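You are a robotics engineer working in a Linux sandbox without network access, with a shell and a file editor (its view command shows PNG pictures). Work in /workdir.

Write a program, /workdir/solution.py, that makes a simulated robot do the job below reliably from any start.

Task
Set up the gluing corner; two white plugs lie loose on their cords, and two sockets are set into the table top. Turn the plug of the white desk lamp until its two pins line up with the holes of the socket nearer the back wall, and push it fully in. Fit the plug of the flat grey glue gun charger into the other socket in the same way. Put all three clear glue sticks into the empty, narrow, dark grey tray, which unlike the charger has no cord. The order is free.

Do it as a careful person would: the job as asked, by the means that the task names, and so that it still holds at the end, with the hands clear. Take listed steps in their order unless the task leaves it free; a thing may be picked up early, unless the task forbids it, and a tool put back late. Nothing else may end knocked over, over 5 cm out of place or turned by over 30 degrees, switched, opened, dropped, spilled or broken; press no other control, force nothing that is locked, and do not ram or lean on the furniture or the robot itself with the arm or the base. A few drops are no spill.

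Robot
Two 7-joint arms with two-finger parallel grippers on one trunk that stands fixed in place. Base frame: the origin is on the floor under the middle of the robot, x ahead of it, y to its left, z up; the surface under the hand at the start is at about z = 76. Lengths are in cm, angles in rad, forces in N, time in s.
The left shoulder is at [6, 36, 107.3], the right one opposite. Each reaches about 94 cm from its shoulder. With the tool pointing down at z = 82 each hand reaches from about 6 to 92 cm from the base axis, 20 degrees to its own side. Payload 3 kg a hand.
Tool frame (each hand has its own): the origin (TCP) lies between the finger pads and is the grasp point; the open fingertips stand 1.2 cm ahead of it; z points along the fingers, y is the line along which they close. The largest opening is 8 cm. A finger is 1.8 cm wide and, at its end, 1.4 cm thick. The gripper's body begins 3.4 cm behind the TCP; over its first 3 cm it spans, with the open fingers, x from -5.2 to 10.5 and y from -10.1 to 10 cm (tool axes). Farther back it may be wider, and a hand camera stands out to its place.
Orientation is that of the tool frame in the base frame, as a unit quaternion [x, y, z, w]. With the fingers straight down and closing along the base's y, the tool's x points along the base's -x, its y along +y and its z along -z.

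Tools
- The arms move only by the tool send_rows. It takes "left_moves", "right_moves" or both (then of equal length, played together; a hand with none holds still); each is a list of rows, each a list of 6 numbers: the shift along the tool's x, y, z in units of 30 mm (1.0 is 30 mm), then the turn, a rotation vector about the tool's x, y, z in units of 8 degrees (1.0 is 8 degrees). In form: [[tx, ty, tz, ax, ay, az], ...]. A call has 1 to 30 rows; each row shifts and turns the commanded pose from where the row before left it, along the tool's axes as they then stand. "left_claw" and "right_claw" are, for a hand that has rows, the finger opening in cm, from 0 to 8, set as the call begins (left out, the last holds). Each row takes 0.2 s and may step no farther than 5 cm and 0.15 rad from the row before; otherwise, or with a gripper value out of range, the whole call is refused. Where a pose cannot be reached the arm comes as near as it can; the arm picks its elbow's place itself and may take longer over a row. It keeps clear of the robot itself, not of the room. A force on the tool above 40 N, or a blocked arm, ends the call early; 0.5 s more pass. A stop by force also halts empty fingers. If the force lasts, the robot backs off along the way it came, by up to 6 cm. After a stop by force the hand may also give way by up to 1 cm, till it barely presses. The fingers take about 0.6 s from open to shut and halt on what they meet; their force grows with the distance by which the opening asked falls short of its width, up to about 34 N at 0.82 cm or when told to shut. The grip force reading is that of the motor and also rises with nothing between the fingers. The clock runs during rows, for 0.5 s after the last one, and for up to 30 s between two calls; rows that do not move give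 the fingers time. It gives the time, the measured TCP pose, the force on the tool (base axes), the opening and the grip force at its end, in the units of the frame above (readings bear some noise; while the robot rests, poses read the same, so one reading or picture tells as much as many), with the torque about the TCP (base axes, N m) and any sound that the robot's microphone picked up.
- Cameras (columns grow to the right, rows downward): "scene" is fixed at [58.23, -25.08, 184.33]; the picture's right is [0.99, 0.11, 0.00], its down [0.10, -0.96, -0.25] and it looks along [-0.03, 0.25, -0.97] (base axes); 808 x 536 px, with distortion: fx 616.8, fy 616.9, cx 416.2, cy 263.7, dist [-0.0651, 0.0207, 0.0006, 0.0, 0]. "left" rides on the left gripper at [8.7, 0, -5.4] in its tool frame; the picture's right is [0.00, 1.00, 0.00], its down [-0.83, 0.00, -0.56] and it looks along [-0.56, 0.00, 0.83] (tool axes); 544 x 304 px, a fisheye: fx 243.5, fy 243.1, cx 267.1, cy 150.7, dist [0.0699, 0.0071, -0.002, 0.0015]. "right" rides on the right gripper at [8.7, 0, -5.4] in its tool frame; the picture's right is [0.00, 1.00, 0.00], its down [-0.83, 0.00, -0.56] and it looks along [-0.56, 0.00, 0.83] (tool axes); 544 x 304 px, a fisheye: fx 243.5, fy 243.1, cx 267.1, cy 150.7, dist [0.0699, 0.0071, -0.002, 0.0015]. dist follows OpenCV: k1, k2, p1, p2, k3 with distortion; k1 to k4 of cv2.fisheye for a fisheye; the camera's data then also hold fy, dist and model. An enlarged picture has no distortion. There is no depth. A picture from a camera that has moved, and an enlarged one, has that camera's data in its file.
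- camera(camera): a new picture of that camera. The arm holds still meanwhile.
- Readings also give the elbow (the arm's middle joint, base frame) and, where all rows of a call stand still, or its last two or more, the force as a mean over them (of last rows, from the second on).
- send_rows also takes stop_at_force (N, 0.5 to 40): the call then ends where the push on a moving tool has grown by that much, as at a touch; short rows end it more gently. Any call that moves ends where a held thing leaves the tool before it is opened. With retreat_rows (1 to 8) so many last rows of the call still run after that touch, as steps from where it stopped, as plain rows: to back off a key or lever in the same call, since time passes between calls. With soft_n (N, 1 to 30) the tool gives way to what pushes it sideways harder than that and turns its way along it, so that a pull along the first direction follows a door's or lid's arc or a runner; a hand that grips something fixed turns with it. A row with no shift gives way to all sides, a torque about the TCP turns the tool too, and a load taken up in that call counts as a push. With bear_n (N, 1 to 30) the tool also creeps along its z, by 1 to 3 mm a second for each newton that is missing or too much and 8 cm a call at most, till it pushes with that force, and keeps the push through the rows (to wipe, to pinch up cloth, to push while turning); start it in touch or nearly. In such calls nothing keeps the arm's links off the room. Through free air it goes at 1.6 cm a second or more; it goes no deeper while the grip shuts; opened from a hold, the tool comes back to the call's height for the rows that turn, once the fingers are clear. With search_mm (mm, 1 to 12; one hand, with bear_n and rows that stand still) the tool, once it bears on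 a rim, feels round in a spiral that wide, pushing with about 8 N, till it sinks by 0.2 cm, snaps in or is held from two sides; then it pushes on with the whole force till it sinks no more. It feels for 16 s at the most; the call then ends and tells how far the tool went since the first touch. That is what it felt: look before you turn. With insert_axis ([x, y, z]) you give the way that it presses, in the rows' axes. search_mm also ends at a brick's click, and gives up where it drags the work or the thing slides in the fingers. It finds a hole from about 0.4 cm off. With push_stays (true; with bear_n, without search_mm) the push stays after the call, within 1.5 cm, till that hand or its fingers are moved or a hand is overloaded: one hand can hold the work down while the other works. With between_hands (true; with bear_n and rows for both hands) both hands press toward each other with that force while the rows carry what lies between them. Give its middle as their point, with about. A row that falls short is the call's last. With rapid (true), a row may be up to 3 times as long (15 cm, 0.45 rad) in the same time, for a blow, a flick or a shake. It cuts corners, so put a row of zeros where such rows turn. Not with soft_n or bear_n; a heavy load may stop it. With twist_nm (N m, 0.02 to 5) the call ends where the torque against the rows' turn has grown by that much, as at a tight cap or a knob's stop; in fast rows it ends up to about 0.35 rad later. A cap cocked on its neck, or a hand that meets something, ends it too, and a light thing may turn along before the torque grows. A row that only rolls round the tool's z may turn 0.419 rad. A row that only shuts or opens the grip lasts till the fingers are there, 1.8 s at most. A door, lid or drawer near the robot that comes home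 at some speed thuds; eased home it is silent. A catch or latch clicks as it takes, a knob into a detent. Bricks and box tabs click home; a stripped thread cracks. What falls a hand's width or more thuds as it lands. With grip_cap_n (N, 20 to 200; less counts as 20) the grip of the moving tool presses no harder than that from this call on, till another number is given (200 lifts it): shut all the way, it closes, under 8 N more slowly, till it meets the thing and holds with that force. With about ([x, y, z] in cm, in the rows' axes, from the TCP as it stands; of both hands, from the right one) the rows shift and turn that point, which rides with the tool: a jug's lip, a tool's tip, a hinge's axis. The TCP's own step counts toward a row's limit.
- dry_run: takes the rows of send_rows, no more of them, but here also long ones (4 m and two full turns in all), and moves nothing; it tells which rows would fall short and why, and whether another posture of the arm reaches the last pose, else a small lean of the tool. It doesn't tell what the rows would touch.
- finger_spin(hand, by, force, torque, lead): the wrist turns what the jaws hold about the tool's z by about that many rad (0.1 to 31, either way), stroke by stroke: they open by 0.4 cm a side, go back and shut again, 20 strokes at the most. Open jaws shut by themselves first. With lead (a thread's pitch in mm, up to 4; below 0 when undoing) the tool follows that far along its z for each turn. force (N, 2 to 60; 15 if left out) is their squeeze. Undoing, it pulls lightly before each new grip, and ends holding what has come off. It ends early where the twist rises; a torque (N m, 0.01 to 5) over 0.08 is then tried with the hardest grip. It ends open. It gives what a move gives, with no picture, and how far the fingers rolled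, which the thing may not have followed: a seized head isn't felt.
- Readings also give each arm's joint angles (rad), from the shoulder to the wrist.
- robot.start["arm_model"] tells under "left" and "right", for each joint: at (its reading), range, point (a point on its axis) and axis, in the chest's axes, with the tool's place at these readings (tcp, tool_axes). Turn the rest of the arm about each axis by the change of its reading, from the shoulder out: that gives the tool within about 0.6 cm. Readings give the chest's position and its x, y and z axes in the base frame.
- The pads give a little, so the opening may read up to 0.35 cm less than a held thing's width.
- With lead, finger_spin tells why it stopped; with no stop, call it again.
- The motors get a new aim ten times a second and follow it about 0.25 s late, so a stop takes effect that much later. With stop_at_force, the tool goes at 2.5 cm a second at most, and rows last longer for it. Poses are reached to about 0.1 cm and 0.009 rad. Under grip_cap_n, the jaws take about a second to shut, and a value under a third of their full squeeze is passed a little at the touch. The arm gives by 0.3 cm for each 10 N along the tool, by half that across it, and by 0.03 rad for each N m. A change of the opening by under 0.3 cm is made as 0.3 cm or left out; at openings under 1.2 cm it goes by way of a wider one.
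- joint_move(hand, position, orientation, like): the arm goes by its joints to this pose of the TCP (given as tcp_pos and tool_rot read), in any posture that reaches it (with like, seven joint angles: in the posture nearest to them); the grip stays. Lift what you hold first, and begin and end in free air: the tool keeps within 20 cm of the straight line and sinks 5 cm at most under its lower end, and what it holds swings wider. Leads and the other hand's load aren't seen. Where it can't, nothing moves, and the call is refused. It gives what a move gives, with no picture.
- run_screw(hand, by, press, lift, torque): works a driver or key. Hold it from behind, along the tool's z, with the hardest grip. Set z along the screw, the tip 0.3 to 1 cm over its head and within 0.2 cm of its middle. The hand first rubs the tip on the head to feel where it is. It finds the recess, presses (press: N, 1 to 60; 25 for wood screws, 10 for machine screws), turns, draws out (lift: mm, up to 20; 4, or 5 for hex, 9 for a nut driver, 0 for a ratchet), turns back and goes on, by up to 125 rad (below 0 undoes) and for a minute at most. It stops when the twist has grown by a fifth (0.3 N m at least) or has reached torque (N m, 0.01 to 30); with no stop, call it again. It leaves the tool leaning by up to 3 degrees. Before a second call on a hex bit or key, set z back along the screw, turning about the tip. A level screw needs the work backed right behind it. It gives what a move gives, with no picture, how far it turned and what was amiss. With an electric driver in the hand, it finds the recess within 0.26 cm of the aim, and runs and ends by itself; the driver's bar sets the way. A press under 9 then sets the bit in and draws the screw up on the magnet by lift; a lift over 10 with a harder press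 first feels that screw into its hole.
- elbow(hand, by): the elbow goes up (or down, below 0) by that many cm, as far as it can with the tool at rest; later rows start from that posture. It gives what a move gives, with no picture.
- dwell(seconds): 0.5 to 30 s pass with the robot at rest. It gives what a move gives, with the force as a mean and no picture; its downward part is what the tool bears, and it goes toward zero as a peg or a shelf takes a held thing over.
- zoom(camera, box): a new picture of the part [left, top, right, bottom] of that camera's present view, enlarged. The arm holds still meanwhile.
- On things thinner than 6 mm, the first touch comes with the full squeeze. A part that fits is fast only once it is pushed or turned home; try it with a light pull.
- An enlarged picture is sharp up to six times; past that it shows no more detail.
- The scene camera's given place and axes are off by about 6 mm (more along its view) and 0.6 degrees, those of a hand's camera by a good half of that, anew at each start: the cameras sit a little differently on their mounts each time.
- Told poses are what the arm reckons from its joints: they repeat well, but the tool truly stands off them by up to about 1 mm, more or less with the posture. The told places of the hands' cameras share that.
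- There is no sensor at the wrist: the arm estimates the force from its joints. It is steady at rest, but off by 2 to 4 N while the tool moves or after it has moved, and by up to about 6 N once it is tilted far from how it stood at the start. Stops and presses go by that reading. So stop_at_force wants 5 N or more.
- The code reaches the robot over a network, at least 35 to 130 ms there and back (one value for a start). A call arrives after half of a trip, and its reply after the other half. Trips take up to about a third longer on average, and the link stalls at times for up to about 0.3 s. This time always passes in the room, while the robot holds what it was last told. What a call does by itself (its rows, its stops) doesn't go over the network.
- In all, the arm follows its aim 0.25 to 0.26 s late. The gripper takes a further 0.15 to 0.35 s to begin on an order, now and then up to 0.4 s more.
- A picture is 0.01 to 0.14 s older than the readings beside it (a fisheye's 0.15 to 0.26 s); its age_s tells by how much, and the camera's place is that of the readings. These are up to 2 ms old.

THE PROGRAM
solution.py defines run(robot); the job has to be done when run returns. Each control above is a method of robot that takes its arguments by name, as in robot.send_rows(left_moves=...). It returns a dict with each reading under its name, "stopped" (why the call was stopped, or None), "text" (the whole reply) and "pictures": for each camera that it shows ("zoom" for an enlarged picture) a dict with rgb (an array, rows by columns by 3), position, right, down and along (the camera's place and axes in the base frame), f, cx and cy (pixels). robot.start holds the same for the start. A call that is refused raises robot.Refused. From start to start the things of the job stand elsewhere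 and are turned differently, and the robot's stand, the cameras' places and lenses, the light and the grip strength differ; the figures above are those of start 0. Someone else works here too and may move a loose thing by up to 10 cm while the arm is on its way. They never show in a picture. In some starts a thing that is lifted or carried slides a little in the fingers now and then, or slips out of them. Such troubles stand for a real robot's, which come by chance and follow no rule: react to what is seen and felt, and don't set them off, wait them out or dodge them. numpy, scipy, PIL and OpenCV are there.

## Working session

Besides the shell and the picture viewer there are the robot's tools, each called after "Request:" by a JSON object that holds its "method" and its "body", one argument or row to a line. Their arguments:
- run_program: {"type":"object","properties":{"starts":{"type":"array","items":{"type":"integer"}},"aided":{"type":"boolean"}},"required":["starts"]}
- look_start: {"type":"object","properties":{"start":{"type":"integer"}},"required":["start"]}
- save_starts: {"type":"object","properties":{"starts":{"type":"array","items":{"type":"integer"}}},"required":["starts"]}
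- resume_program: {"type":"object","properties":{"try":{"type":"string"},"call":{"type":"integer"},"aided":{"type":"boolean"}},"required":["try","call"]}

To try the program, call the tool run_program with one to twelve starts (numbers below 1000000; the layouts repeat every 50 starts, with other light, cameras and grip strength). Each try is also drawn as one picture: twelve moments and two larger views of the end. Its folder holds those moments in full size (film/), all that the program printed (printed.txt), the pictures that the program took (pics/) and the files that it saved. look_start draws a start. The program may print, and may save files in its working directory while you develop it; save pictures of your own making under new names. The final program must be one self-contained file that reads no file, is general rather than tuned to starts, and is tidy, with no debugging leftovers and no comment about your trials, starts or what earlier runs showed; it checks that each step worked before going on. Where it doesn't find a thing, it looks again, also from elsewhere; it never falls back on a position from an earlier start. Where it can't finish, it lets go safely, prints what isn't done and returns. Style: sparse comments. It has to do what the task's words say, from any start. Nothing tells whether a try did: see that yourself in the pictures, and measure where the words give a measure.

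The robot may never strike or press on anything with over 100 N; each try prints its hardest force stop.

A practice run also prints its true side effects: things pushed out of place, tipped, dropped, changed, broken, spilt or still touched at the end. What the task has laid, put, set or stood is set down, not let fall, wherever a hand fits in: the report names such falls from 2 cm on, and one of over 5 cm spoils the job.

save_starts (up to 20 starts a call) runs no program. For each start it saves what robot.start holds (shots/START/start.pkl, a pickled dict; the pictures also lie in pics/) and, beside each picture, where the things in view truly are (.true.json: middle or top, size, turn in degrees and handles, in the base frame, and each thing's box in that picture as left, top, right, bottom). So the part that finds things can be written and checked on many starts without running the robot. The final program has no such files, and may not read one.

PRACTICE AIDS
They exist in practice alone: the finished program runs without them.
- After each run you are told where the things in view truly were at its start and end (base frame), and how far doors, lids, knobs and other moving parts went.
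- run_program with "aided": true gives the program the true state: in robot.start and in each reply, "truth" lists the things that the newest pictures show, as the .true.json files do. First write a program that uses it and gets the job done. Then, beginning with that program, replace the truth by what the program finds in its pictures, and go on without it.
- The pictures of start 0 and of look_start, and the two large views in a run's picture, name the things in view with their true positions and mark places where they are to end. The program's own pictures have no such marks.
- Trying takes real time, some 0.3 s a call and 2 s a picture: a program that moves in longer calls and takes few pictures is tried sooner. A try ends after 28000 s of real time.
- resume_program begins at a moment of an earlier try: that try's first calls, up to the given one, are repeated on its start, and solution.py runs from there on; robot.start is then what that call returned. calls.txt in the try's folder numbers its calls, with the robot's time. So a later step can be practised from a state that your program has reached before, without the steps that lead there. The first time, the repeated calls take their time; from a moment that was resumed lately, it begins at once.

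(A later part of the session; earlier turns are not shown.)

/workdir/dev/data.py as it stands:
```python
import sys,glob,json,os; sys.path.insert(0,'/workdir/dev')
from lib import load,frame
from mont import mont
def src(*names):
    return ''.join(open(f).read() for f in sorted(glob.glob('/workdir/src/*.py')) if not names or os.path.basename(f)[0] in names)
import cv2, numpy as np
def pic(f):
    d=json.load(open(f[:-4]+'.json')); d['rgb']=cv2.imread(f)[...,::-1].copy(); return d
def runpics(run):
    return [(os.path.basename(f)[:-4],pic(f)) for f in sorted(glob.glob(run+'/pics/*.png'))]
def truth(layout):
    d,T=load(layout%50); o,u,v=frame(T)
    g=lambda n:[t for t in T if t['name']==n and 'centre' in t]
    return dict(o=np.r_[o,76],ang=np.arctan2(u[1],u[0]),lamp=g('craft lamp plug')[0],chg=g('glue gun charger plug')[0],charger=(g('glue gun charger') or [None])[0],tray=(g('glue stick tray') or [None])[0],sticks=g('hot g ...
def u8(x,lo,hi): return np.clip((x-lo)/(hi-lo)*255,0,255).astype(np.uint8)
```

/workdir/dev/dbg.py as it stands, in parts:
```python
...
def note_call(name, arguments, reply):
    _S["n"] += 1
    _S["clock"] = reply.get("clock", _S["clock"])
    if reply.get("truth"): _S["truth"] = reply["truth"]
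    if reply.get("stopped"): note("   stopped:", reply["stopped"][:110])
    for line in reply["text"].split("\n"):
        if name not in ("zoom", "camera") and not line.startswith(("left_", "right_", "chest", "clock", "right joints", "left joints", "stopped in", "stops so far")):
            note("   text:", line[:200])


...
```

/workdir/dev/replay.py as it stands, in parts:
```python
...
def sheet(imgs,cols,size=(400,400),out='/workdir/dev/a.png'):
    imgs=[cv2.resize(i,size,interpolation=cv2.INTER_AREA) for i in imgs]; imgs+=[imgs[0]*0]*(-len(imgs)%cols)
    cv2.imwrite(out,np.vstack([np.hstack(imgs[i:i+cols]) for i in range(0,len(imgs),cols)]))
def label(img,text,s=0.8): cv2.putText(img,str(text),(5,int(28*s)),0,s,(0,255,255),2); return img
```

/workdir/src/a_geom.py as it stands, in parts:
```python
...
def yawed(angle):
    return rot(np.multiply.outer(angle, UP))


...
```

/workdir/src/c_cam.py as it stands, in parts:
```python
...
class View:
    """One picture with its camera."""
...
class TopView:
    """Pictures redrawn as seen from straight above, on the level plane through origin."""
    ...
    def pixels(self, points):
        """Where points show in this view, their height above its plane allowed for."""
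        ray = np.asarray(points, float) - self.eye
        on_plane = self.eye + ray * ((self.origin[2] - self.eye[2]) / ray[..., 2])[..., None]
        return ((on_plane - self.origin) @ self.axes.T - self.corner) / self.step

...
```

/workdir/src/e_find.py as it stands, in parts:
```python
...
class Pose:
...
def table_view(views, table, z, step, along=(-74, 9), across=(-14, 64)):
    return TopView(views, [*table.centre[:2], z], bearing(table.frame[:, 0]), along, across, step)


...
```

View /workdir/dev/a.png

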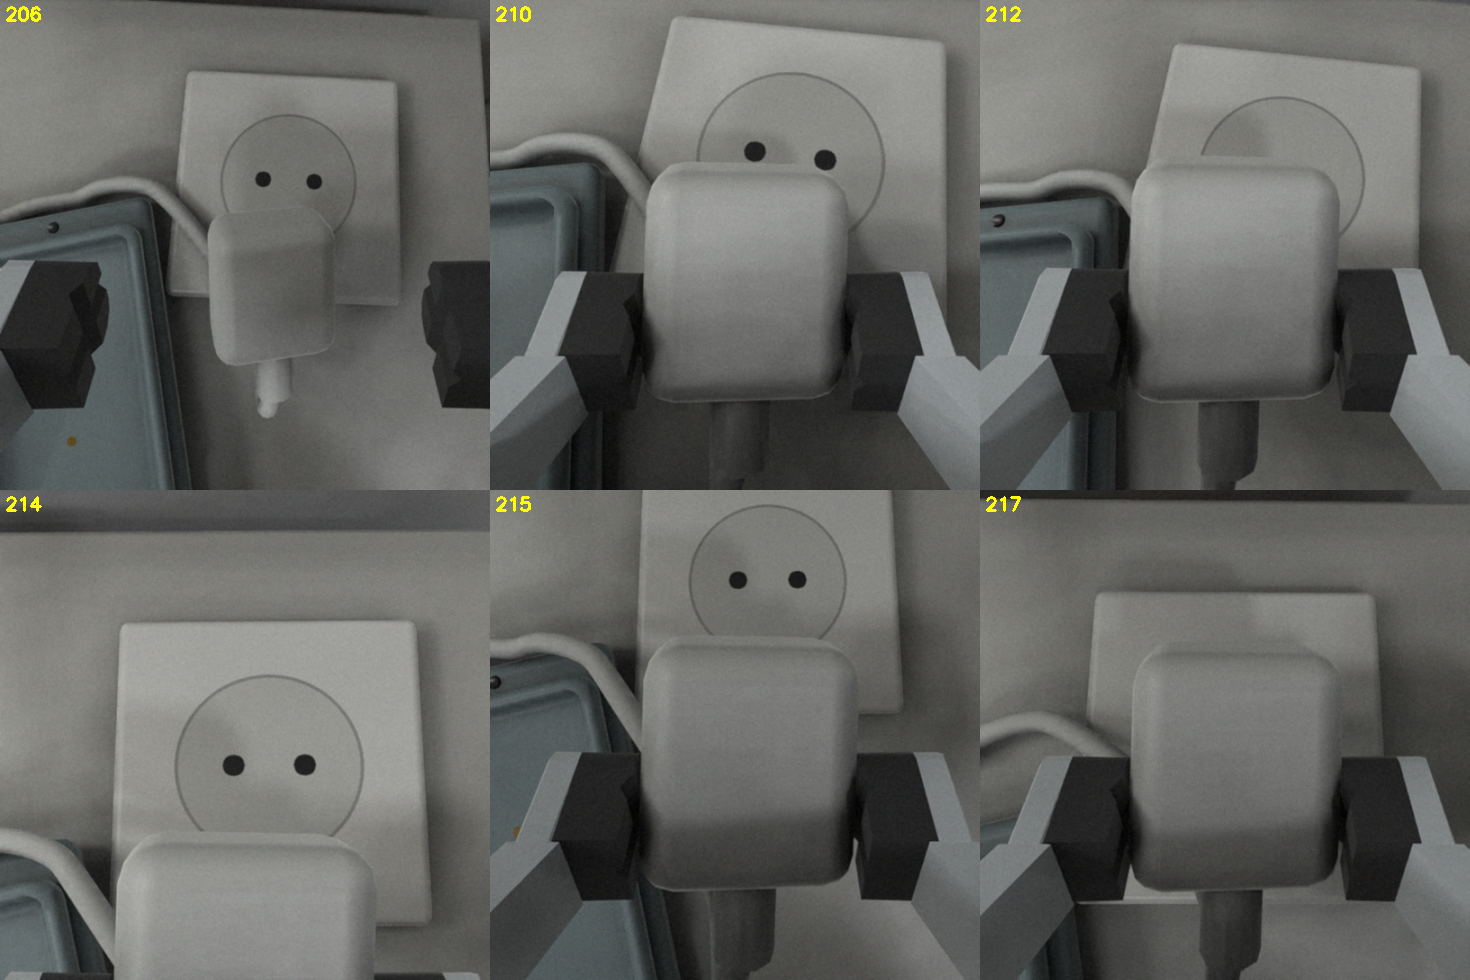

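```bash
cd /workdir && sed -i 's/"stopped in", "stops so far"/"stopped in", "stops so far", "hardest press"/' dev/dbg.py && sed -n '/STEP lamp/,$p' runs/016_start29/log.txt | grep -v "TRUTH socket\|boxes\|sticks\|windings\|held\|travel\|carry cost" | cut -c1-140 | head -90
```

```text
[44 58s] STEP lamp
[44 58s] plan right 14.91 grasp [-0.00 -1.10 0.42] 45.00 skew -11.00 goal [-0.26 -0.00 1.19] turn 285.20
[46 77s] plug seen [0.17 -0.07 -0.07] 0.51 4.11
[46 77s]       TRUTH craft lamp plug err [-0.02 -0.01 0.00] z 78.10 yaw err -0.67 tilt 4.11 true 1
[46 77s] plan right 14.62 grasp [-0.00 -1.10 0.42] 45.00 skew -11.00 goal [-0.26 -0.00 1.19] turn 285.25
[50 83s]       TRUTH craft lamp plug err [-0.05 -0.05 0.06] z 78.10 yaw err -0.53 tilt 2.57 true 3
[52 84s]       TRUTH craft lamp plug err [-0.09 -0.04 -0.02] z 80.60 yaw err -0.14 tilt 1.16 true 3
[52 84s] winding -77.82 seat tilt 0.00 drag 0
[56 101s] socket seen [0.25 0.02 0.00] 0.01 0.74
[57 101s]       TRUTH craft lamp plug err [-0.08 -0.13 -0.09] z 82.30 yaw err 0.35 tilt 0.89 true 2
[59 105s]       TRUTH craft lamp plug err [0.02 -0.03 -0.03] z 80.50 yaw err -0.39 tilt 3.24 true 1
[62 110s]    stopped: stopped in row 7 (right hand): the force on the tool changed by as much as was asked; the commanded pose now l
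[62 110s] touch 0.59 [2.54 0.94 -1.99]
[63 111s] push 79.56 [-5.68 -1.05 5.40] False
[64 112s] push 79.08 [-6.48 -0.27 4.46] False
[65 114s] push 78.99 [-1.32 0.95 6.99] False
[66 115s] push 78.87 [-2.72 0.08 10.61] False
[67 116s] push 78.78 [-12.45 -1.76 16.09] False
[68 118s] eased 78.77 [18.14 3.71 -3.77]
[69 118s]       TRUTH craft lamp plug err [-0.07 -0.06 0.02] z 77.60 yaw err -0.11 tilt 2.49 true 1
[69 118s] end 1.43 [18.14 3.71 -3.77] False
[71 123s] press lean -60.00
[76 131s]    stopped: stopped in row 10 (right hand): the arm was blocked (forearm on something outside); the commanded pose is now 
[76 131s]    text: the right forearm leant on something, up to 28 N
[76 131s] press touch [0.26 -0.02 0.73] [1.77 -2.13 6.15]
[77 132s]    stopped: stopped in row 3 (right hand): the arm was blocked (forearm on something outside); the commanded pose is now t
[77 132s]    text: the right forearm leant on something, up to 23 N
[77 132s] push 81.45 [-0.38 -0.92 -0.34] False
[77 132s] pressed [0.28 -0.16 0.87] False
[78 132s]    text: the right forearm leant on something, up to 13 N
[80 134s] press seen [-0.04 -0.10 0.48] 0.49
[80 134s]       TRUTH craft lamp plug err [0.05 -0.09 0.03] z 77.60 yaw err -0.50 tilt 0.00 true 1
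[80 134s] SETBACK the plug does not go fully in
[90 140s] plugs (((-16.00 6.00) 1.06 -12.50 -0.20 12.00 16.50) ((-0.00 -0.00) 0.92 0.20 -54.20 20.50 19.50))
[90 140s]       TRUTH craft lamp plug err [-0.10 -0.10 1.42] z 77.60 yaw err -0.35 tilt 12.12 true 1
[90 140s]       TRUTH glue gun charger plug err [-0.17 -0.06 0.07] z 78.10 yaw err 0.16 tilt 3.46 true 1
[91 140s] STEP charger
[91 140s] plan right 0.64 grasp [0.00 0.00 0.70] 0.00 skew 0.00 goal [-19.50 -0.00 1.20] turn -9.57
[93 159s] plug seen [0.27 0.06 0.19] 0.54 0.74
[93 159s]       TRUTH glue gun charger plug err [0.04 0.03 0.25] z 78.10 yaw err 0.30 tilt 0.74 true 1
[93 159s] plan right 0.14 grasp [0.00 0.00 0.70] 0.00 skew 0.00 goal [-19.50 -0.00 1.20] turn -9.71
[97 165s]       TRUTH glue gun charger plug err [0.02 -0.00 -0.04] z 78.20 yaw err 0.12 tilt 0.65 true 0
[99 166s]       TRUTH glue gun charger plug err [0.06 -0.07 -0.01] z 80.60 yaw err -0.41 tilt 0.55 true 0
[99 166s] winding -42.67 seat tilt 0.00 drag 0
[101 169s] socket seen [0.12 -0.01 0.00] -0.37 0.49
[102 169s]       TRUTH glue gun charger plug err [0.00 -0.01 0.04] z 82.10 yaw err 0.07 tilt 1.38 true 0
[104 171s]       TRUTH glue gun charger plug err [0.07 -0.06 0.07] z 80.60 yaw err -1.24 tilt 2.24 true 1
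[107 176s] touch 0.76 [2.10 -1.53 6.65]
[108 177s] push 79.77 [0.66 -0.85 6.53] False
[109 178s] push 79.68 [-3.16 -1.14 11.96] False
[110 180s] push 79.54 [-1.98 -0.60 16.16] False
[111 181s]    text: heard: snap
[111 181s] push 79.19 [-2.76 -0.52 18.04] True
[112 183s] eased 79.13 [3.61 1.01 4.92]
[113 183s]       TRUTH glue gun charger plug err [-0.00 -0.00 0.01] z 77.20 yaw err -0.03 tilt 1.45 true 1
[113 183s] end 1.84 [3.61 1.01 4.92] True
[125 191s] plugs (((-19.00 -0.00) 1.00 -27.30 8.40 12.50 17.00) ((-0.00 -0.00) 0.92 0.50 -54.00 20.00 19.50) ((5.00 -6.00) 0.60 -34.70 -142.
[125 191s]       TRUTH craft lamp plug err [-0.11 -0.10 1.46] z 77.60 yaw err -0.39 tilt 11.70 true 1
[125 191s]       TRUTH glue gun charger plug err [-0.03 0.04 -0.05] z 77.20 yaw err -0.41 tilt 0.00 true 1
[126 191s] plan left 1.34 grasp [0.00 0.00 1.27] 30.00 skew 0.00 goal [-52.14 17.84 0.55] turn 11.60
[128 210s]       TRUTH hot glue stick err [0.12 -0.15 0.05] z 76.30 yaw err -0.07 tilt 0.00 true 0
[128 210s] plan left 1.03 grasp [0.00 0.00 1.27] 30.00 skew 0.00 goal [-52.14 17.84 0.55] turn 12.67
[133 218s] tray [0.24 -0.12 0.00] 0.30 0.56
[133 218s]       TRUTH glue stick tray err [-0.03 -0.05 0.10] z 76.90 yaw err -0.56 tilt 0.00 true 0
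[133 218s]       TRUTH hot glue stick err [0.15 -0.01 -0.00] z 80.90 yaw err -0.79 tilt 0.20 true 0
[138 223s] plan left 1.78 grasp [0.00 0.00 1.27] 30.00 skew 0.00 goal [-51.78 18.40 0.55] turn 104.80
[140 229s]       TRUTH hot glue stick err [0.08 -0.07 0.05] z 76.30 yaw err 0.07 tilt 0.00 true 0
[140 229s] plan left 1.40 grasp [0.00 0.00 1.27] 30.00 skew 0.00 goal [-51.78 18.40 0.55] turn -74.63
[145 239s] tray [-0.00 -0.23 0.00] 0.33 0.56
[145 239s]       TRUTH glue stick tray err [-0.03 -0.19 0.10] z 76.90 yaw err -0.86 tilt 0.00 true 0
[145 239s]       TRUTH hot glue stick err [-0.06 -0.01 -0.04] z 81.00 yaw err 0.62 tilt 0.49 true 1
[161 252s] plugs (((-19.00 -0.00) 1.00 -27.30 8.10 11.50 16.50) ((-0.00 -0.00) 0.92 -0.10 -54.10 20.00 18.00) ((5.00 -6.00) 0.60 -34.40 -142
[161 252s]       TRUTH craft lamp plug err [-0.10 -0.10 1.42] z 77.60 yaw err -0.29 tilt 12.33 true 1
[161 252s]       TRUTH glue gun charger plug err [-0.03 0.04 -0.05] z 77.20 yaw err -0.41 tilt 0.00 true 1
[161 252s] STEP lamp
[161 252s] plan right 21.61 grasp [-0.00 -1.10 0.42] 39.00 skew -11.00 goal [-0.26 -0.00 1.19] turn -0.12
[163 270s] plug seen [0.35 0.01 -1.25] 0.49 0.00
[163 270s]       TRUTH craft lamp plug err [0.05 -0.13 0.15] z 77.60 yaw err -0.49 tilt 0.00 true 1
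[163 270s] plan right 20.32 grasp [-0.00 -1.50 0.32] 45.00 skew 0.00 goal [0.00 0.00 1.20] turn 0.07
[167 276s]       TRUTH craft lamp plug err [-0.07 -0.05 0.05] z 77.60 yaw err -0.34 tilt 2.94 true 1
[169 278s]       TRUTH craft lamp plug err [0.00 -0.07 -0.03] z 80.00 yaw err -0.34 tilt 2.40 true 1
[169 278s] winding -77.68 seat tilt 0.00 drag 0
[171 280s] socket seen [0.15 -0.13 0.00] -0.18 0.82
[172 280s]       TRUTH craft lamp plug err [0.05 -0.09 0.01] z 82.10 yaw err -0.26 tilt 0.71 true 3
[174 283s]       TRUTH craft lamp plug err [0.04 -0.10 -0.02] z 80.70 yaw err -0.49 tilt 0.51 true 3
[178 289s] touch 0.64 [2.00 1.72 5.46]
[179 290s] push 79.83 [-4.81 0.26 10.67] False
[180 292s] push 79.32 [-5.21 0.14 9.97] False
[181 293s] push 79.30 [-6.55 -1.34 14.27] False
[182 294s] eased 79.28 [7.02 0.88 3.61]
```

```bash
cd /workdir/dev && python3 sv.py '016_*start5' 0,1,2,3,4,5 "(-40,10,-14,32)" 3
```

```text
(no output)
```

View /workdir/dev/a.png

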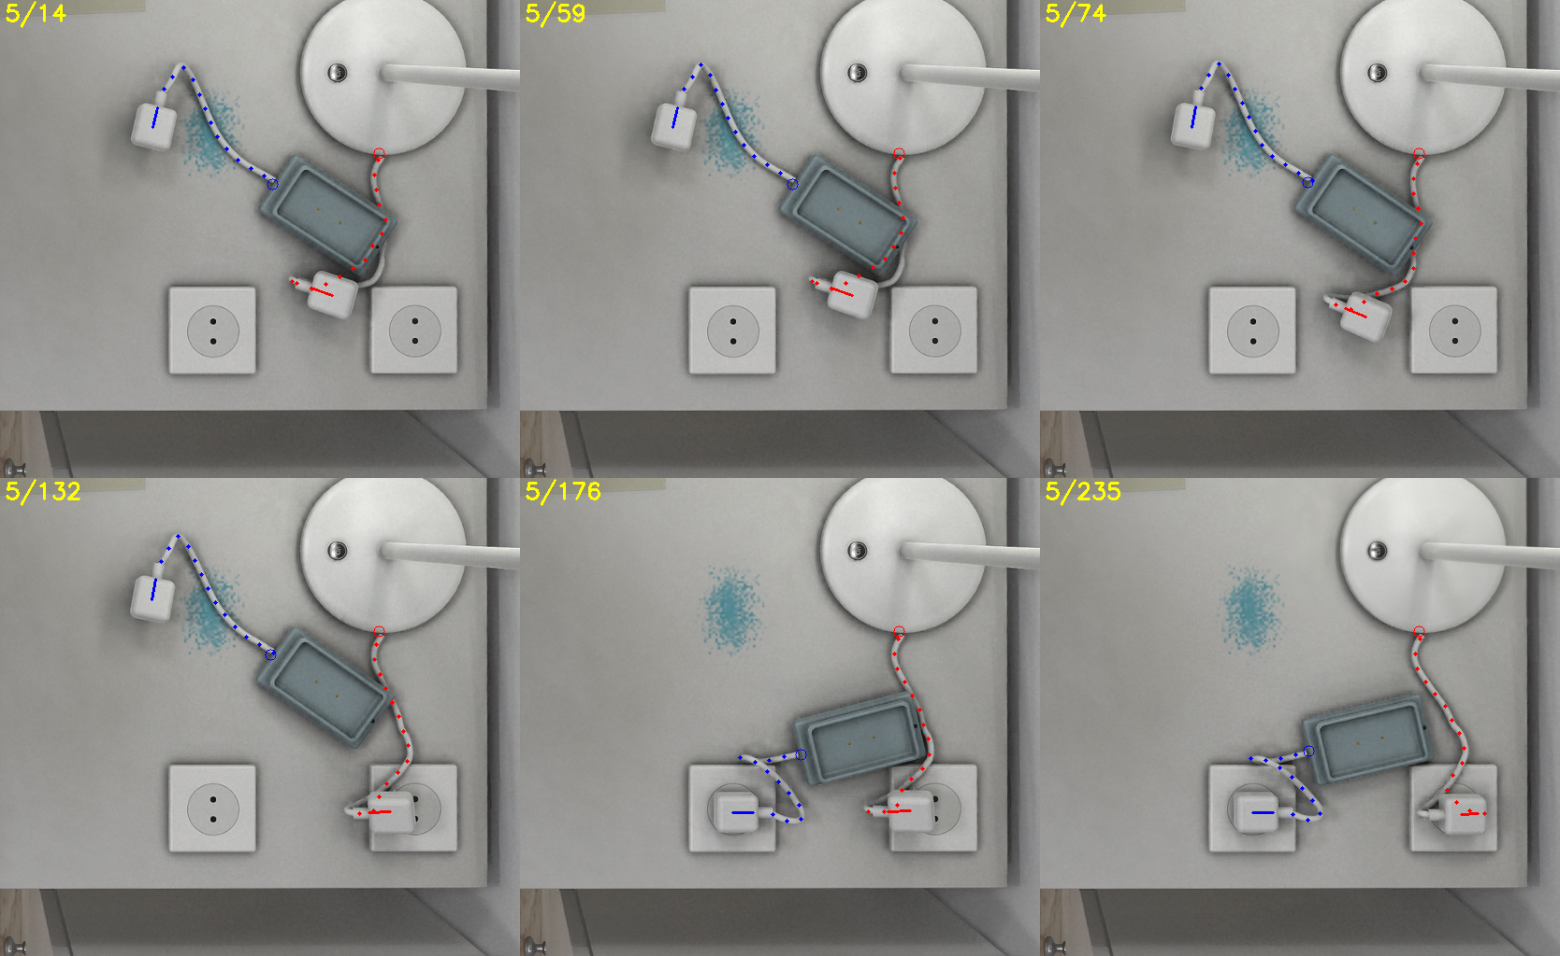

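```bash
cd /workdir/dev && cat > t_kink.py <<'E'
from replay import *
imgs=[]
for i in range(50):
    T=truth(i); v=View(T['start']['pictures']['scene'])
    for k in ('lamp','chg'):
        t=T[k]; top=TopView([v],np.r_[t['centre'][:2],77.5],np.radians(t['yaw']),(-8,8),(-9,7),0.1)
        im=np.clip((top.rgb/np.median(top.rgb)-0.45)*260,0,255).astype(np.uint8)[::-1,:,::-1].copy()
        imgs.append(label(im,'%d%s t%d'%(i,k[0],t['tilt']),0.5))
sheet(imgs,10,(156,156))
E
python3 t_kink.py
```

```text
(no output)
```

View /workdir/dev/a.png

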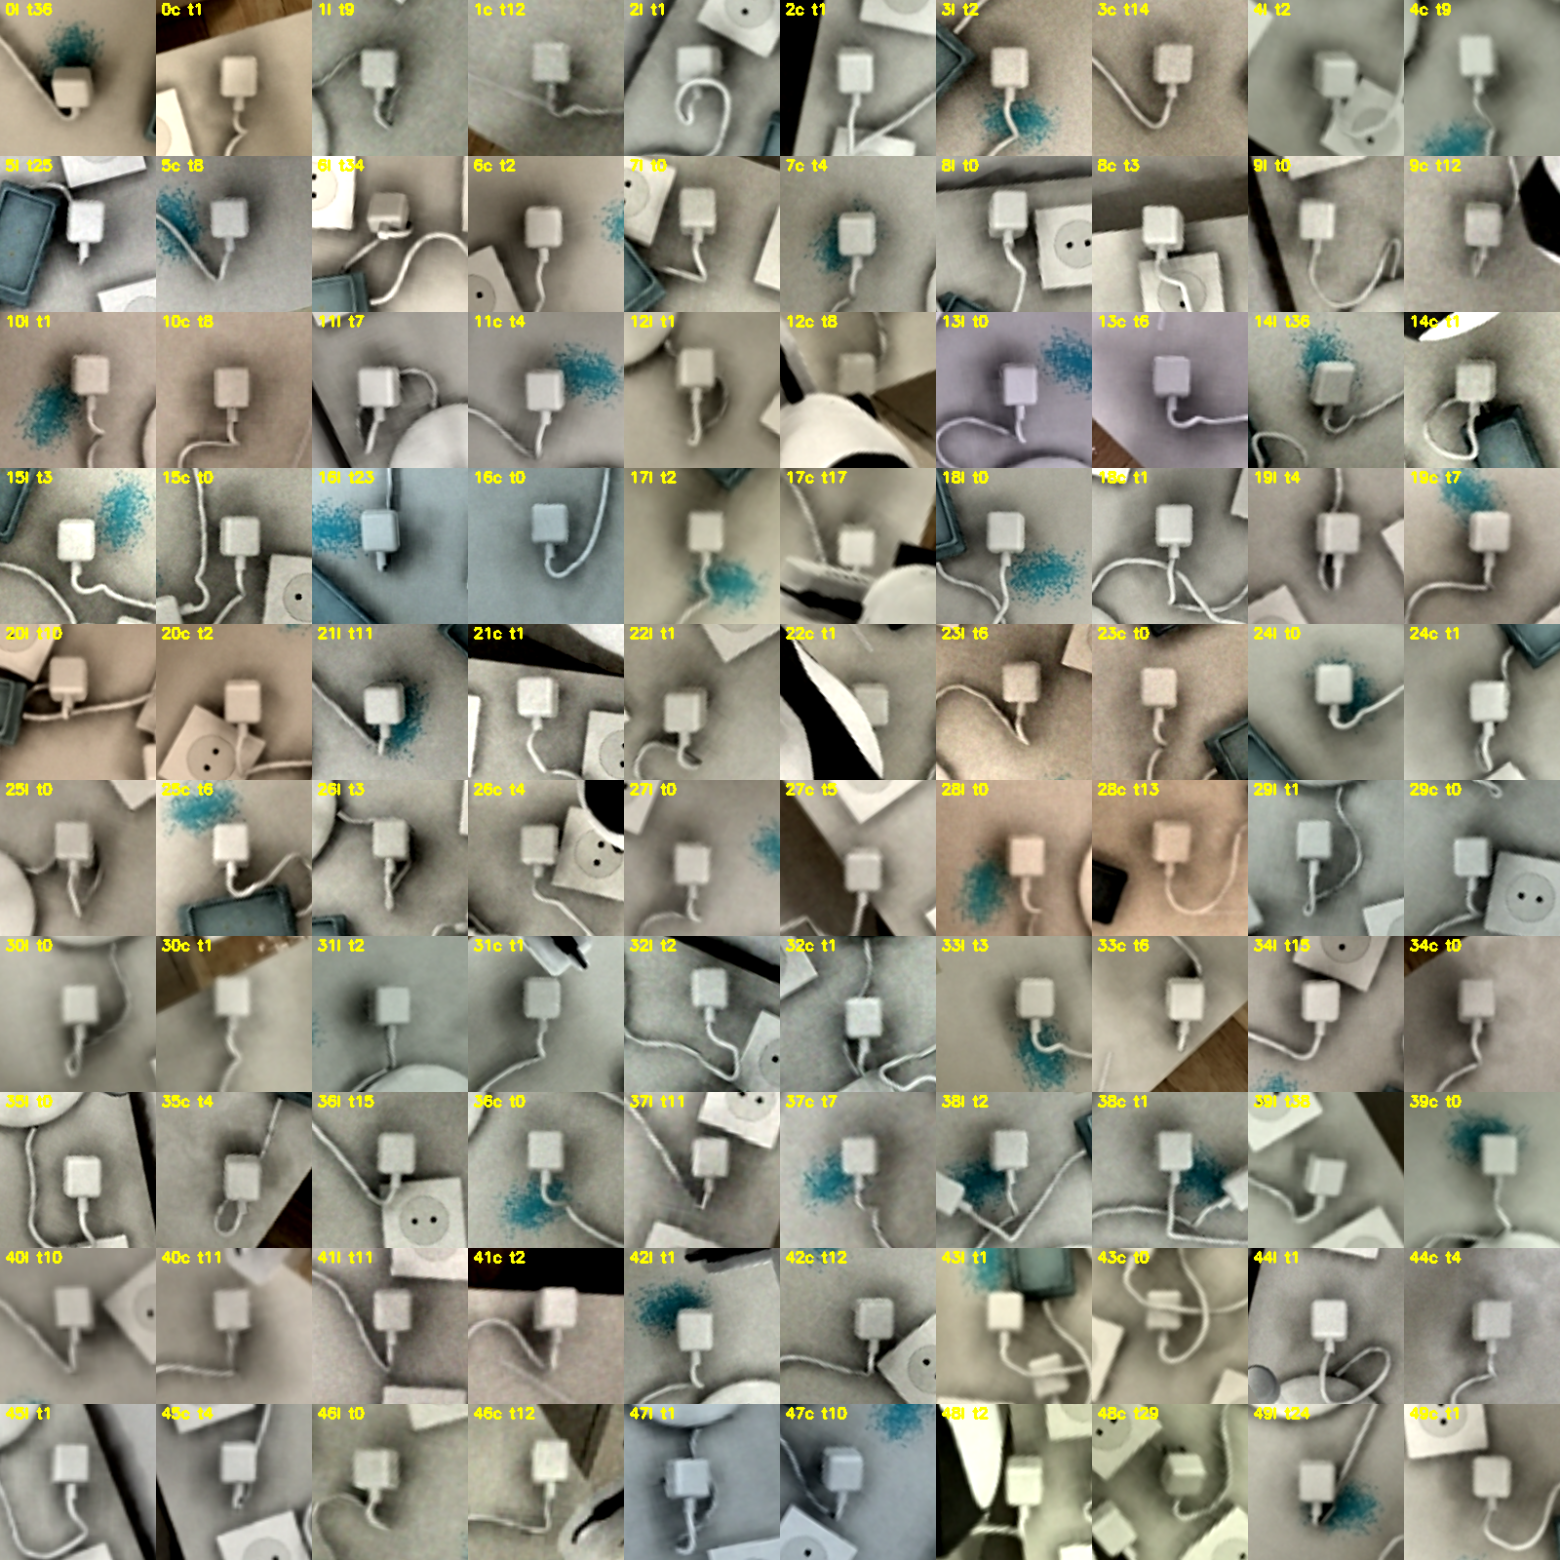

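```bash
cd /workdir && sed -n '/\[182 /,$p' runs/016_start29/log.txt | grep -v "TRUTH socket\|boxes\|sticks\|windings\|held\|travel\|carry cost" | cut -c1-140 | head -24; grep -l pivoted runs/*/log.txt; grep -A3 pivoted runs/01[0-5]*/log.txt | cut -c1-170 | head -40
```

```text
[182 294s] eased 79.28 [7.02 0.88 3.61]
[183 294s]       TRUTH craft lamp plug err [0.07 -0.03 0.08] z 77.80 yaw err -0.52 tilt 1.81 true 2
[183 294s] end 1.17 [7.02 0.88 3.61] False
[185 298s] press lean -60.00
[190 314s]    stopped: stopped in row 9 (right hand): the force on the tool changed by as much as was asked; the commanded pose now l
[190 314s] press touch [0.10 -0.02 0.76] [0.33 -1.05 0.66]
[191 316s] push 81.23 [-0.28 -0.75 4.29] False
[192 317s] push 81.23 [-0.52 -0.96 9.19] False
[193 319s] push 81.20 [-0.56 -0.74 14.75] False
[194 321s]    text: heard: snap
[194 321s] push 80.77 [-1.23 -0.78 17.33] True
[195 322s] eased 80.81 [-1.07 -0.34 0.95]
[195 322s] pressed [-0.02 -0.12 0.22] True
[198 324s] press seen [-0.03 0.15 0.12] 0.50
[198 324s]       TRUTH craft lamp plug err [-0.03 0.01 0.07] z 77.20 yaw err -0.34 tilt 0.00 true 1
[208 330s] plugs (((-19.00 -0.00) 1.00 -27.30 100.20 12.00 16.50) ((0.00 -0.00) 1.00 101.20 -54.10 21.00 19.00) ((5.00 -6.00) 0.59 -34.50 -1
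[208 330s]       TRUTH craft lamp plug err [-0.00 -0.14 -0.05] z 77.20 yaw err -0.41 tilt 0.00 true 1
[208 330s]       TRUTH glue gun charger plug err [-0.03 0.04 -0.05] z 77.20 yaw err -0.41 tilt 0.00 true 1
runs/015_start0/log.txt
runs/015_start24/log.txt
runs/015_start29/log.txt
runs/015_start5/log.txt
runs/016_start210/log.txt
runs/016_start211/log.txt
runs/016_start24/log.txt
runs/016_start5/log.txt
runs/015_start0/log.txt:[139 220s] pivoted [-11.31 1.41 -0.47] [-0.39 0.12 -0.01] lean [20.02 45.00]
runs/015_start0/log.txt-[142 222s] held [-0.34 0.00 1.08] was [-0.05 0.01 0.94] [-0.31 8.40 0.98] 0.46
runs/015_start0/log.txt-[142 222s]       TRUTH craft lamp plug err [0.08 0.06 -0.28] z 81.40 yaw err -1.23 tilt 9.17 true 2
runs/015_start0/log.txt-[142 222s] carry cost 5.93 0.93 turn 1.10
--
runs/015_start24/log.txt:[175 278s] pivoted [-14.47 6.50 1.13] [-0.39 0.41 -0.12] lean [24.58 30.00]
runs/015_start24/log.txt-[178 280s] held [-0.34 0.05 0.56] was [-0.41 0.02 0.59] [-0.40 6.88 -0.97] 0.42
runs/015_start24/log.txt-[178 280s]       TRUTH craft lamp plug err [-0.00 0.00 -0.10] z 81.40 yaw err 0.29 tilt 8.10 true 4
runs/015_start24/log.txt-[178 280s] carry cost 1.45 1.55 turn -0.76
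--
runs/015_start24/log.txt:[249 377s] pivoted [-12.13 4.44 1.15] [-0.24 0.29 0.10] lean [23.03 30.00]
runs/015_start24/log.txt-[252 379s] held [-1.06 -0.04 1.35] was [-1.01 -0.01 0.92] [-0.69 9.16 0.39] 0.43
runs/015_start24/log.txt-[252 379s]       TRUTH craft lamp plug err [-0.07 0.22 -0.64] z 81.60 yaw err 179.04 tilt 9.99 true 14
runs/015_start24/log.txt-[252 379s] carry cost 2.97 0.06 turn 0.64
--
runs/015_start24/log.txt:[258 387s] pivoted [-2.72 0.79 0.96] [0.03 0.01 0.13] lean [31.56 30.00]
runs/015_start24/log.txt-[261 388s] held [-0.48 -0.01 1.03] was [-1.19 0.05 1.00] [-0.31 16.36 0.76] 0.42
runs/015_start24/log.txt-[261 388s]       TRUTH craft lamp plug err [0.22 -0.14 -0.11] z 81.80 yaw err 178.87 tilt 16.39 true 15
runs/015_start24/log.txt-[261 388s] carry cost 2.91 0.02 turn 0.86
--
runs/015_start24/log.txt:[267 396s] pivoted [-11.60 4.23 1.82] [-0.22 0.27 -0.08] lean [22.82 30.00]
runs/015_start24/log.txt-[270 398s] held [-0.85 0.01 1.22] was [-1.00 0.02 0.97] [0.29 16.32 1.28] 0.45
runs/015_start24/log.txt-[270 398s]       TRUTH craft lamp plug err [-0.02 0.05 -0.38] z 81.60 yaw err 178.88 tilt 16.94 true 15
runs/015_start24/log.txt-[270 398s] carry cost 2.98 0.02 turn 1.16
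--
runs/015_start24/log.txt:[276 406s] pivoted [-8.30 3.19 0.11] [-0.19 0.23 0.00] lean [18.40 30.00]
runs/015_start24/log.txt-[279 408s] held [-0.58 0.04 1.27] was [-0.82 -0.03 0.80] [-0.46 19.39 0.02] 0.40
runs/015_start24/log.txt-[279 408s]       TRUTH craft lamp plug err [0.21 -0.20 -0.33] z 81.40 yaw err 179.46 tilt 19.80 true 15
runs/015_start24/log.txt-[279 408s] carry cost 2.92 0.03 turn 0.23
--
runs/015_start24/log.txt:[285 416s] pivoted [1.79 0.92 0.77] [-0.09 0.06 -0.01] lean [29.11 30.00]
runs/015_start24/log.txt-[287 418s] SETBACK the pins do not find the holes
runs/015_start24/log.txt-[296 429s] boxes ((0.78 0.76) (0.72 0.24) (0.40 0.76) (0.39 0.74) (0.31 0.20)) (0.33) (1.69 1.17)
runs/015_start24/log.txt-[297 429s] plugs (((-19.00 -0.00) 1.00 -32.20 94.00 20.50 18.00) ((-7.00 0.00) 0.98 -8.00 -53.40 18.00 19.50) ((-3.00 3.00) 0.64 -15.20 -68.70 19
--
runs/015_start29/log.txt:[223 352s] pivoted [-1.67 -1.15 1.00] [-1.81 0.58 1.02] lean [59.57 51.00]
runs/015_start29/log.txt-[224 352s]    stopped: stopped in row 1 (right hand): the arm was blocked; the commanded pose is now the measured one
runs/015_start29/log.txt-[224 352s]    text: the right forearm leant on something, up to 28 N
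runs/015_start29/log.txt-[225 354s]    text: the right forearm leant on something, up to 16 N
--
```

```bash
cd /workdir && for s in 8 206 211; do echo == $s; grep "plugs\|STEP\|SETBACK\|boxes\|\] plan\|plug seen" runs/016_start$s/log.txt | cut -c1-210 | head -24; done
```

```text
== 8
[14 10s] boxes ((0.81 0.67) (0.59 0.41) (0.46 0.61) (0.38 0.62) (0.31 0.42)) (0.44) (1.25 0.69)
[15 10s] plugs (((-19.00 -6.00) 1.04 -12.50 -3.60 25.00 19.00) ((3.00 8.00) 0.99 0.20 -5.20 20.00 19.50) ((-18.00 3.00) 0.68 -19.30 -11.90 25.00 18.00) ((-23.00 3.00) 0.68 -32.10 -14.60 25.00 18.00))
[16 10s] STEP sticks
[16 10s] plan left 1.36 grasp [0.00 0.00 1.27] 30.00 skew 0.00 goal [-53.40 23.35 -0.20] turn -45.08
[19 29s] plan left 1.02 grasp [0.00 0.00 1.27] 30.00 skew 0.00 goal [-53.40 23.35 -0.20] turn -45.08
[29 42s] plan left 1.66 grasp [0.00 0.00 1.27] 30.00 skew 0.00 goal [-53.72 22.04 0.55] turn 75.89
[31 48s] plan left 1.27 grasp [0.00 0.00 1.27] 30.00 skew 0.00 goal [-53.72 22.04 0.55] turn 75.89
[42 65s] plan right 1.31 grasp [0.00 0.00 1.27] 30.00 skew 0.00 goal [-53.57 23.37 0.55] turn -0.98
[47 81s] plan right 0.90 grasp [0.00 0.00 1.27] 30.00 skew 0.00 goal [-53.57 23.37 0.55] turn -0.98
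[65 99s] boxes ((0.80 0.54) (0.59 0.41) (0.44 0.49) (0.40 0.59) (0.31 0.42)) (0.43) (1.16 1.26 0.75 0.69)
[66 99s] plugs (((-19.00 -6.00) 1.03 -12.50 -0.70 24.50 19.00) ((3.00 8.00) 0.99 3.20 -5.10 20.00 19.50) ((-18.00 3.00) 0.68 -19.20 -12.00 25.00 18.00) ((-22.00 3.00) 0.66 -19.80 -14.30 23.00 18.00))
[66 99s] STEP lamp
[66 99s] plan right 10.71 grasp [-0.00 -1.10 0.42] 45.00 skew 22.00 goal [0.00 0.00 1.20] turn 6.46
[69 120s] plug seen [-0.58 0.16 0.02] 0.53 4.24
[69 120s] plan right 7.54 grasp [-0.00 -0.60 0.55] 45.00 skew 22.00 goal [0.00 0.00 1.20] turn 6.59
[110 169s] boxes ((0.80 0.53) (0.62 0.36) (0.43 0.46) (0.40 0.56) (0.33 0.37)) (0.43) (1.15 1.07 0.74 0.78)
[110 169s] plugs (((-19.00 -6.00) 1.05 -12.50 -86.00 21.50 13.00) ((-0.00 -0.00) 1.00 8.70 -141.00 20.50 16.00) ((-19.00 4.00) 0.66 -19.80 -104.70 21.50 15.00) ((-23.00 3.00) 0.65 -34.90 -83.60 25.00 7.50))
== 206
[16 10s] boxes ((0.79 0.68) (0.72 0.24) (0.43 0.67) (0.42 0.64) (0.31 0.15)) (0.40) (1.63 0.83)
[16 10s] plugs (((-23.00 10.00) 0.96 -7.20 0.10 22.00 18.50) ((-8.00 3.00) 0.75 -16.30 -14.90 20.00 19.00) ((4.00 18.00) 0.58 -14.90 -15.80 20.50 17.50))
[16 10s] STEP sticks
[16 10s] plan right 1.39 grasp [0.00 0.00 1.17] -15.00 skew 0.00 goal [-51.66 18.61 -0.20] turn 6.91
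[18 29s] plan right 1.03 grasp [0.00 0.00 1.17] -15.00 skew 0.00 goal [-51.66 18.61 -0.20] turn 6.13
[23 36s] SETBACK the tray is not where it was
[36 47s] boxes ((0.79 0.68) (0.72 0.24) (0.43 0.68) (0.42 0.64) (0.31 0.15)) (0.40) (1.64 0.82)
[36 47s] plugs (((-23.00 10.00) 0.96 -7.10 3.20 22.00 18.50) ((-8.00 3.00) 0.75 -16.20 -14.50 20.50 19.00) ((4.00 17.00) 0.58 -12.40 -16.70 20.00 17.00))
[36 47s] STEP lamp
[36 47s] SETBACK no grasp was found
[44 47s] boxes ((0.79 0.68) (0.72 0.23) (0.42 0.68) (0.42 0.64) (0.31 0.15)) (0.40) (1.64 0.83)
[44 47s] plugs (((-23.00 10.00) 0.96 -6.60 3.10 21.50 18.00) ((-8.00 3.00) 0.74 -15.90 -14.70 20.00 19.50) ((4.00 18.00) 0.57 -12.40 -16.90 20.50 17.00))
[44 47s] STEP charger
[44 47s] plan right 0.65 grasp [0.00 0.00 0.70] 0.00 skew 0.00 goal [-19.50 -0.00 1.20] turn 25.21
[46 80s] plug seen [-0.20 0.30 -0.24] 0.54 3.43
[46 80s] plan right 0.20 grasp [0.00 0.00 0.70] 0.00 skew 0.00 goal [-19.50 -0.00 1.20] turn 25.95
[80 119s] boxes ((0.79 0.68) (0.71 0.26) (0.43 0.67) (0.42 0.65) (0.31 0.15)) (0.40) (1.62 0.79)
[80 119s] plugs (((-20.00 -0.00) 1.00 -7.90 12.00 22.00 18.00) ((-3.00 -2.00) 0.62 -20.70 -20.70 22.50 20.00))
[80 119s] STEP sticks
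[80 119s] plan left 1.42 grasp [0.00 0.00 1.27] 30.00 skew 0.00 goal [-51.66 18.61 -0.20] turn 5.30
[83 138s] plan left 0.95 grasp [0.00 0.00 1.27] 30.00 skew 0.00 goal [-51.66 18.61 -0.20] turn 5.30
[93 152s] plan left 1.10 grasp [0.00 0.00 1.27] 30.00 skew 0.00 goal [-53.42 18.80 0.55] turn -3.28
[95 156s] plan left 0.95 grasp [0.00 0.00 1.27] 30.00 skew 0.00 goal [-53.42 18.80 0.55] turn -4.06
[105 170s] plan left 1.33 grasp [0.00 0.00 1.27] 30.00 skew 0.00 goal [-52.45 19.05 0.55] turn -34.16
== 211
[14 9s] boxes ((0.77 0.70) (0.64 0.26) (0.41 0.66) (0.39 0.65) (0.32 0.32)) (0.45) (1.50 0.80)
[15 9s] plugs (((-18.00 16.00) 0.99 -12.50 -3.00 20.50 17.50) ((0.00 13.00) 0.88 -8.40 -14.10 19.50 14.50) ((-22.00 3.00) 0.62 -35.80 -20.60 7.00 7.00) ((4.00 -4.00) 0.55 -22.40 -22.40 21.50 4.00))
[15 9s] STEP sticks
[15 9s] plan left 1.45 grasp [0.00 0.00 1.27] 30.00 skew 0.00 goal [-53.50 31.58 -0.20] turn -0.07
[18 32s] plan left 0.99 grasp [0.00 0.00 1.27] 30.00 skew 0.00 goal [-53.50 31.58 -0.20] turn -0.28
[29 45s] plan left 1.74 grasp [0.00 0.00 1.17] 15.00 skew 0.00 goal [-53.97 31.12 0.55] turn -107.47
[31 51s] plan left 1.50 grasp [0.00 0.00 1.17] 15.00 skew 0.00 goal [-53.97 31.12 0.55] turn -108.82
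[42 69s] SETBACK no grasp was found
[50 76s] boxes ((0.75 0.74) (0.64 0.26) (0.38 0.67) (0.38 0.66) (0.32 0.32)) (0.38) (1.50 1.11)
[51 76s] plugs (((-18.00 16.00) 1.00 -12.50 -0.10 20.50 18.00) ((0.00 13.00) 0.88 -5.70 -14.40 19.50 14.50))
[52 76s] STEP lamp
[52 76s] SETBACK no grasp was found
[58 76s] boxes ((0.75 0.76) (0.64 0.26) (0.38 0.67) (0.37 0.66) (0.33 0.32)) (0.38) (1.50 0.81)
[59 76s] plugs (((-18.00 16.00) 1.01 -12.50 0.10 20.00 18.00) ((0.00 13.00) 0.89 -5.50 -14.10 20.50 16.50) ((4.00 -4.00) 0.57 -22.10 -22.10 21.00 4.00))
[59 76s] STEP charger
[59 76s] plan right 2.71 grasp [0.00 0.60 0.55] -30.00 skew 0.00 goal [-19.50 -0.00 1.20] turn -14.16
[61 111s] plug seen [0.08 -0.53 -0.10] 0.46 1.89
[61 111s] plan right 1.09 grasp [0.00 0.00 0.70] -30.00 skew 0.00 goal [-19.50 -0.00 1.20] turn -14.45
[113 194s] boxes ((0.75 0.75) (0.38 0.67) (0.38 0.66)) (0.45) ()
[114 194s] plugs (((-20.00 -0.00) 1.00 -12.50 3.50 20.50 0.00) ((0.00 13.00) 0.88 -5.60 -9.30 19.50 0.00) ((-10.00 -4.00) 0.58 -42.90 -16.80 20.00 0.00) ((-15.00 -4.00) 0.57 -49.50 -16.90 21.00 0.00))
[114 194s] STEP sticks
[114 194s] SETBACK no grasp was found
[120 194s] boxes ((0.75 0.75) (0.38 0.67) (0.38 0.67)) (0.38) ()
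[121 194s] plugs (((-20.00 -0.00) 1.00 -12.50 3.50 21.50 0.00) ((0.00 13.00) 0.88 -5.20 -9.20 20.50 0.00) ((-10.00 -4.00) 0.58 -42.10 -16.70 20.50 0.00) ((-14.00 -4.00) 0.57 -49.60 -16.90 20.50 0.00))
```

```bash
cd /workdir/dev && cat > t_lay.py <<'E'
from replay import *
ids=eval(sys.argv[1]); cols=int(sys.argv[2]); imgs=[]
for i in ids:
    T=truth(i); v=View(T['start']['pictures']['scene']); tb=Pose(T['o']+[0,0,.9],yawed(T['ang']))
    top=table_view([v],tb,77.5,0.15,(-60,10),(-18,32))
    im=np.clip((top.rgb/np.median(top.rgb)-0.3)*220,0,255).astype(np.uint8)[...,::-1].copy()
    P=lambda p:tuple(int(x) for x in top.pixels(np.array(p,float)))
    cv2.circle(im,P(T['lamp']['centre']),4,(0,0,255),-1); cv2.circle(im,P(T['chg']['centre']),4,(255,0,0),-1)
    imgs.append(label(im[::-1].copy(),i,1.1))
W=1560//cols; sheet(imgs,cols,(W,W*50//70))
E
python3 t_lay.py "range(25)" 5; cp a.png b.png; python3 t_lay.py "range(25,50)" 5
```

```text
(no output)
```

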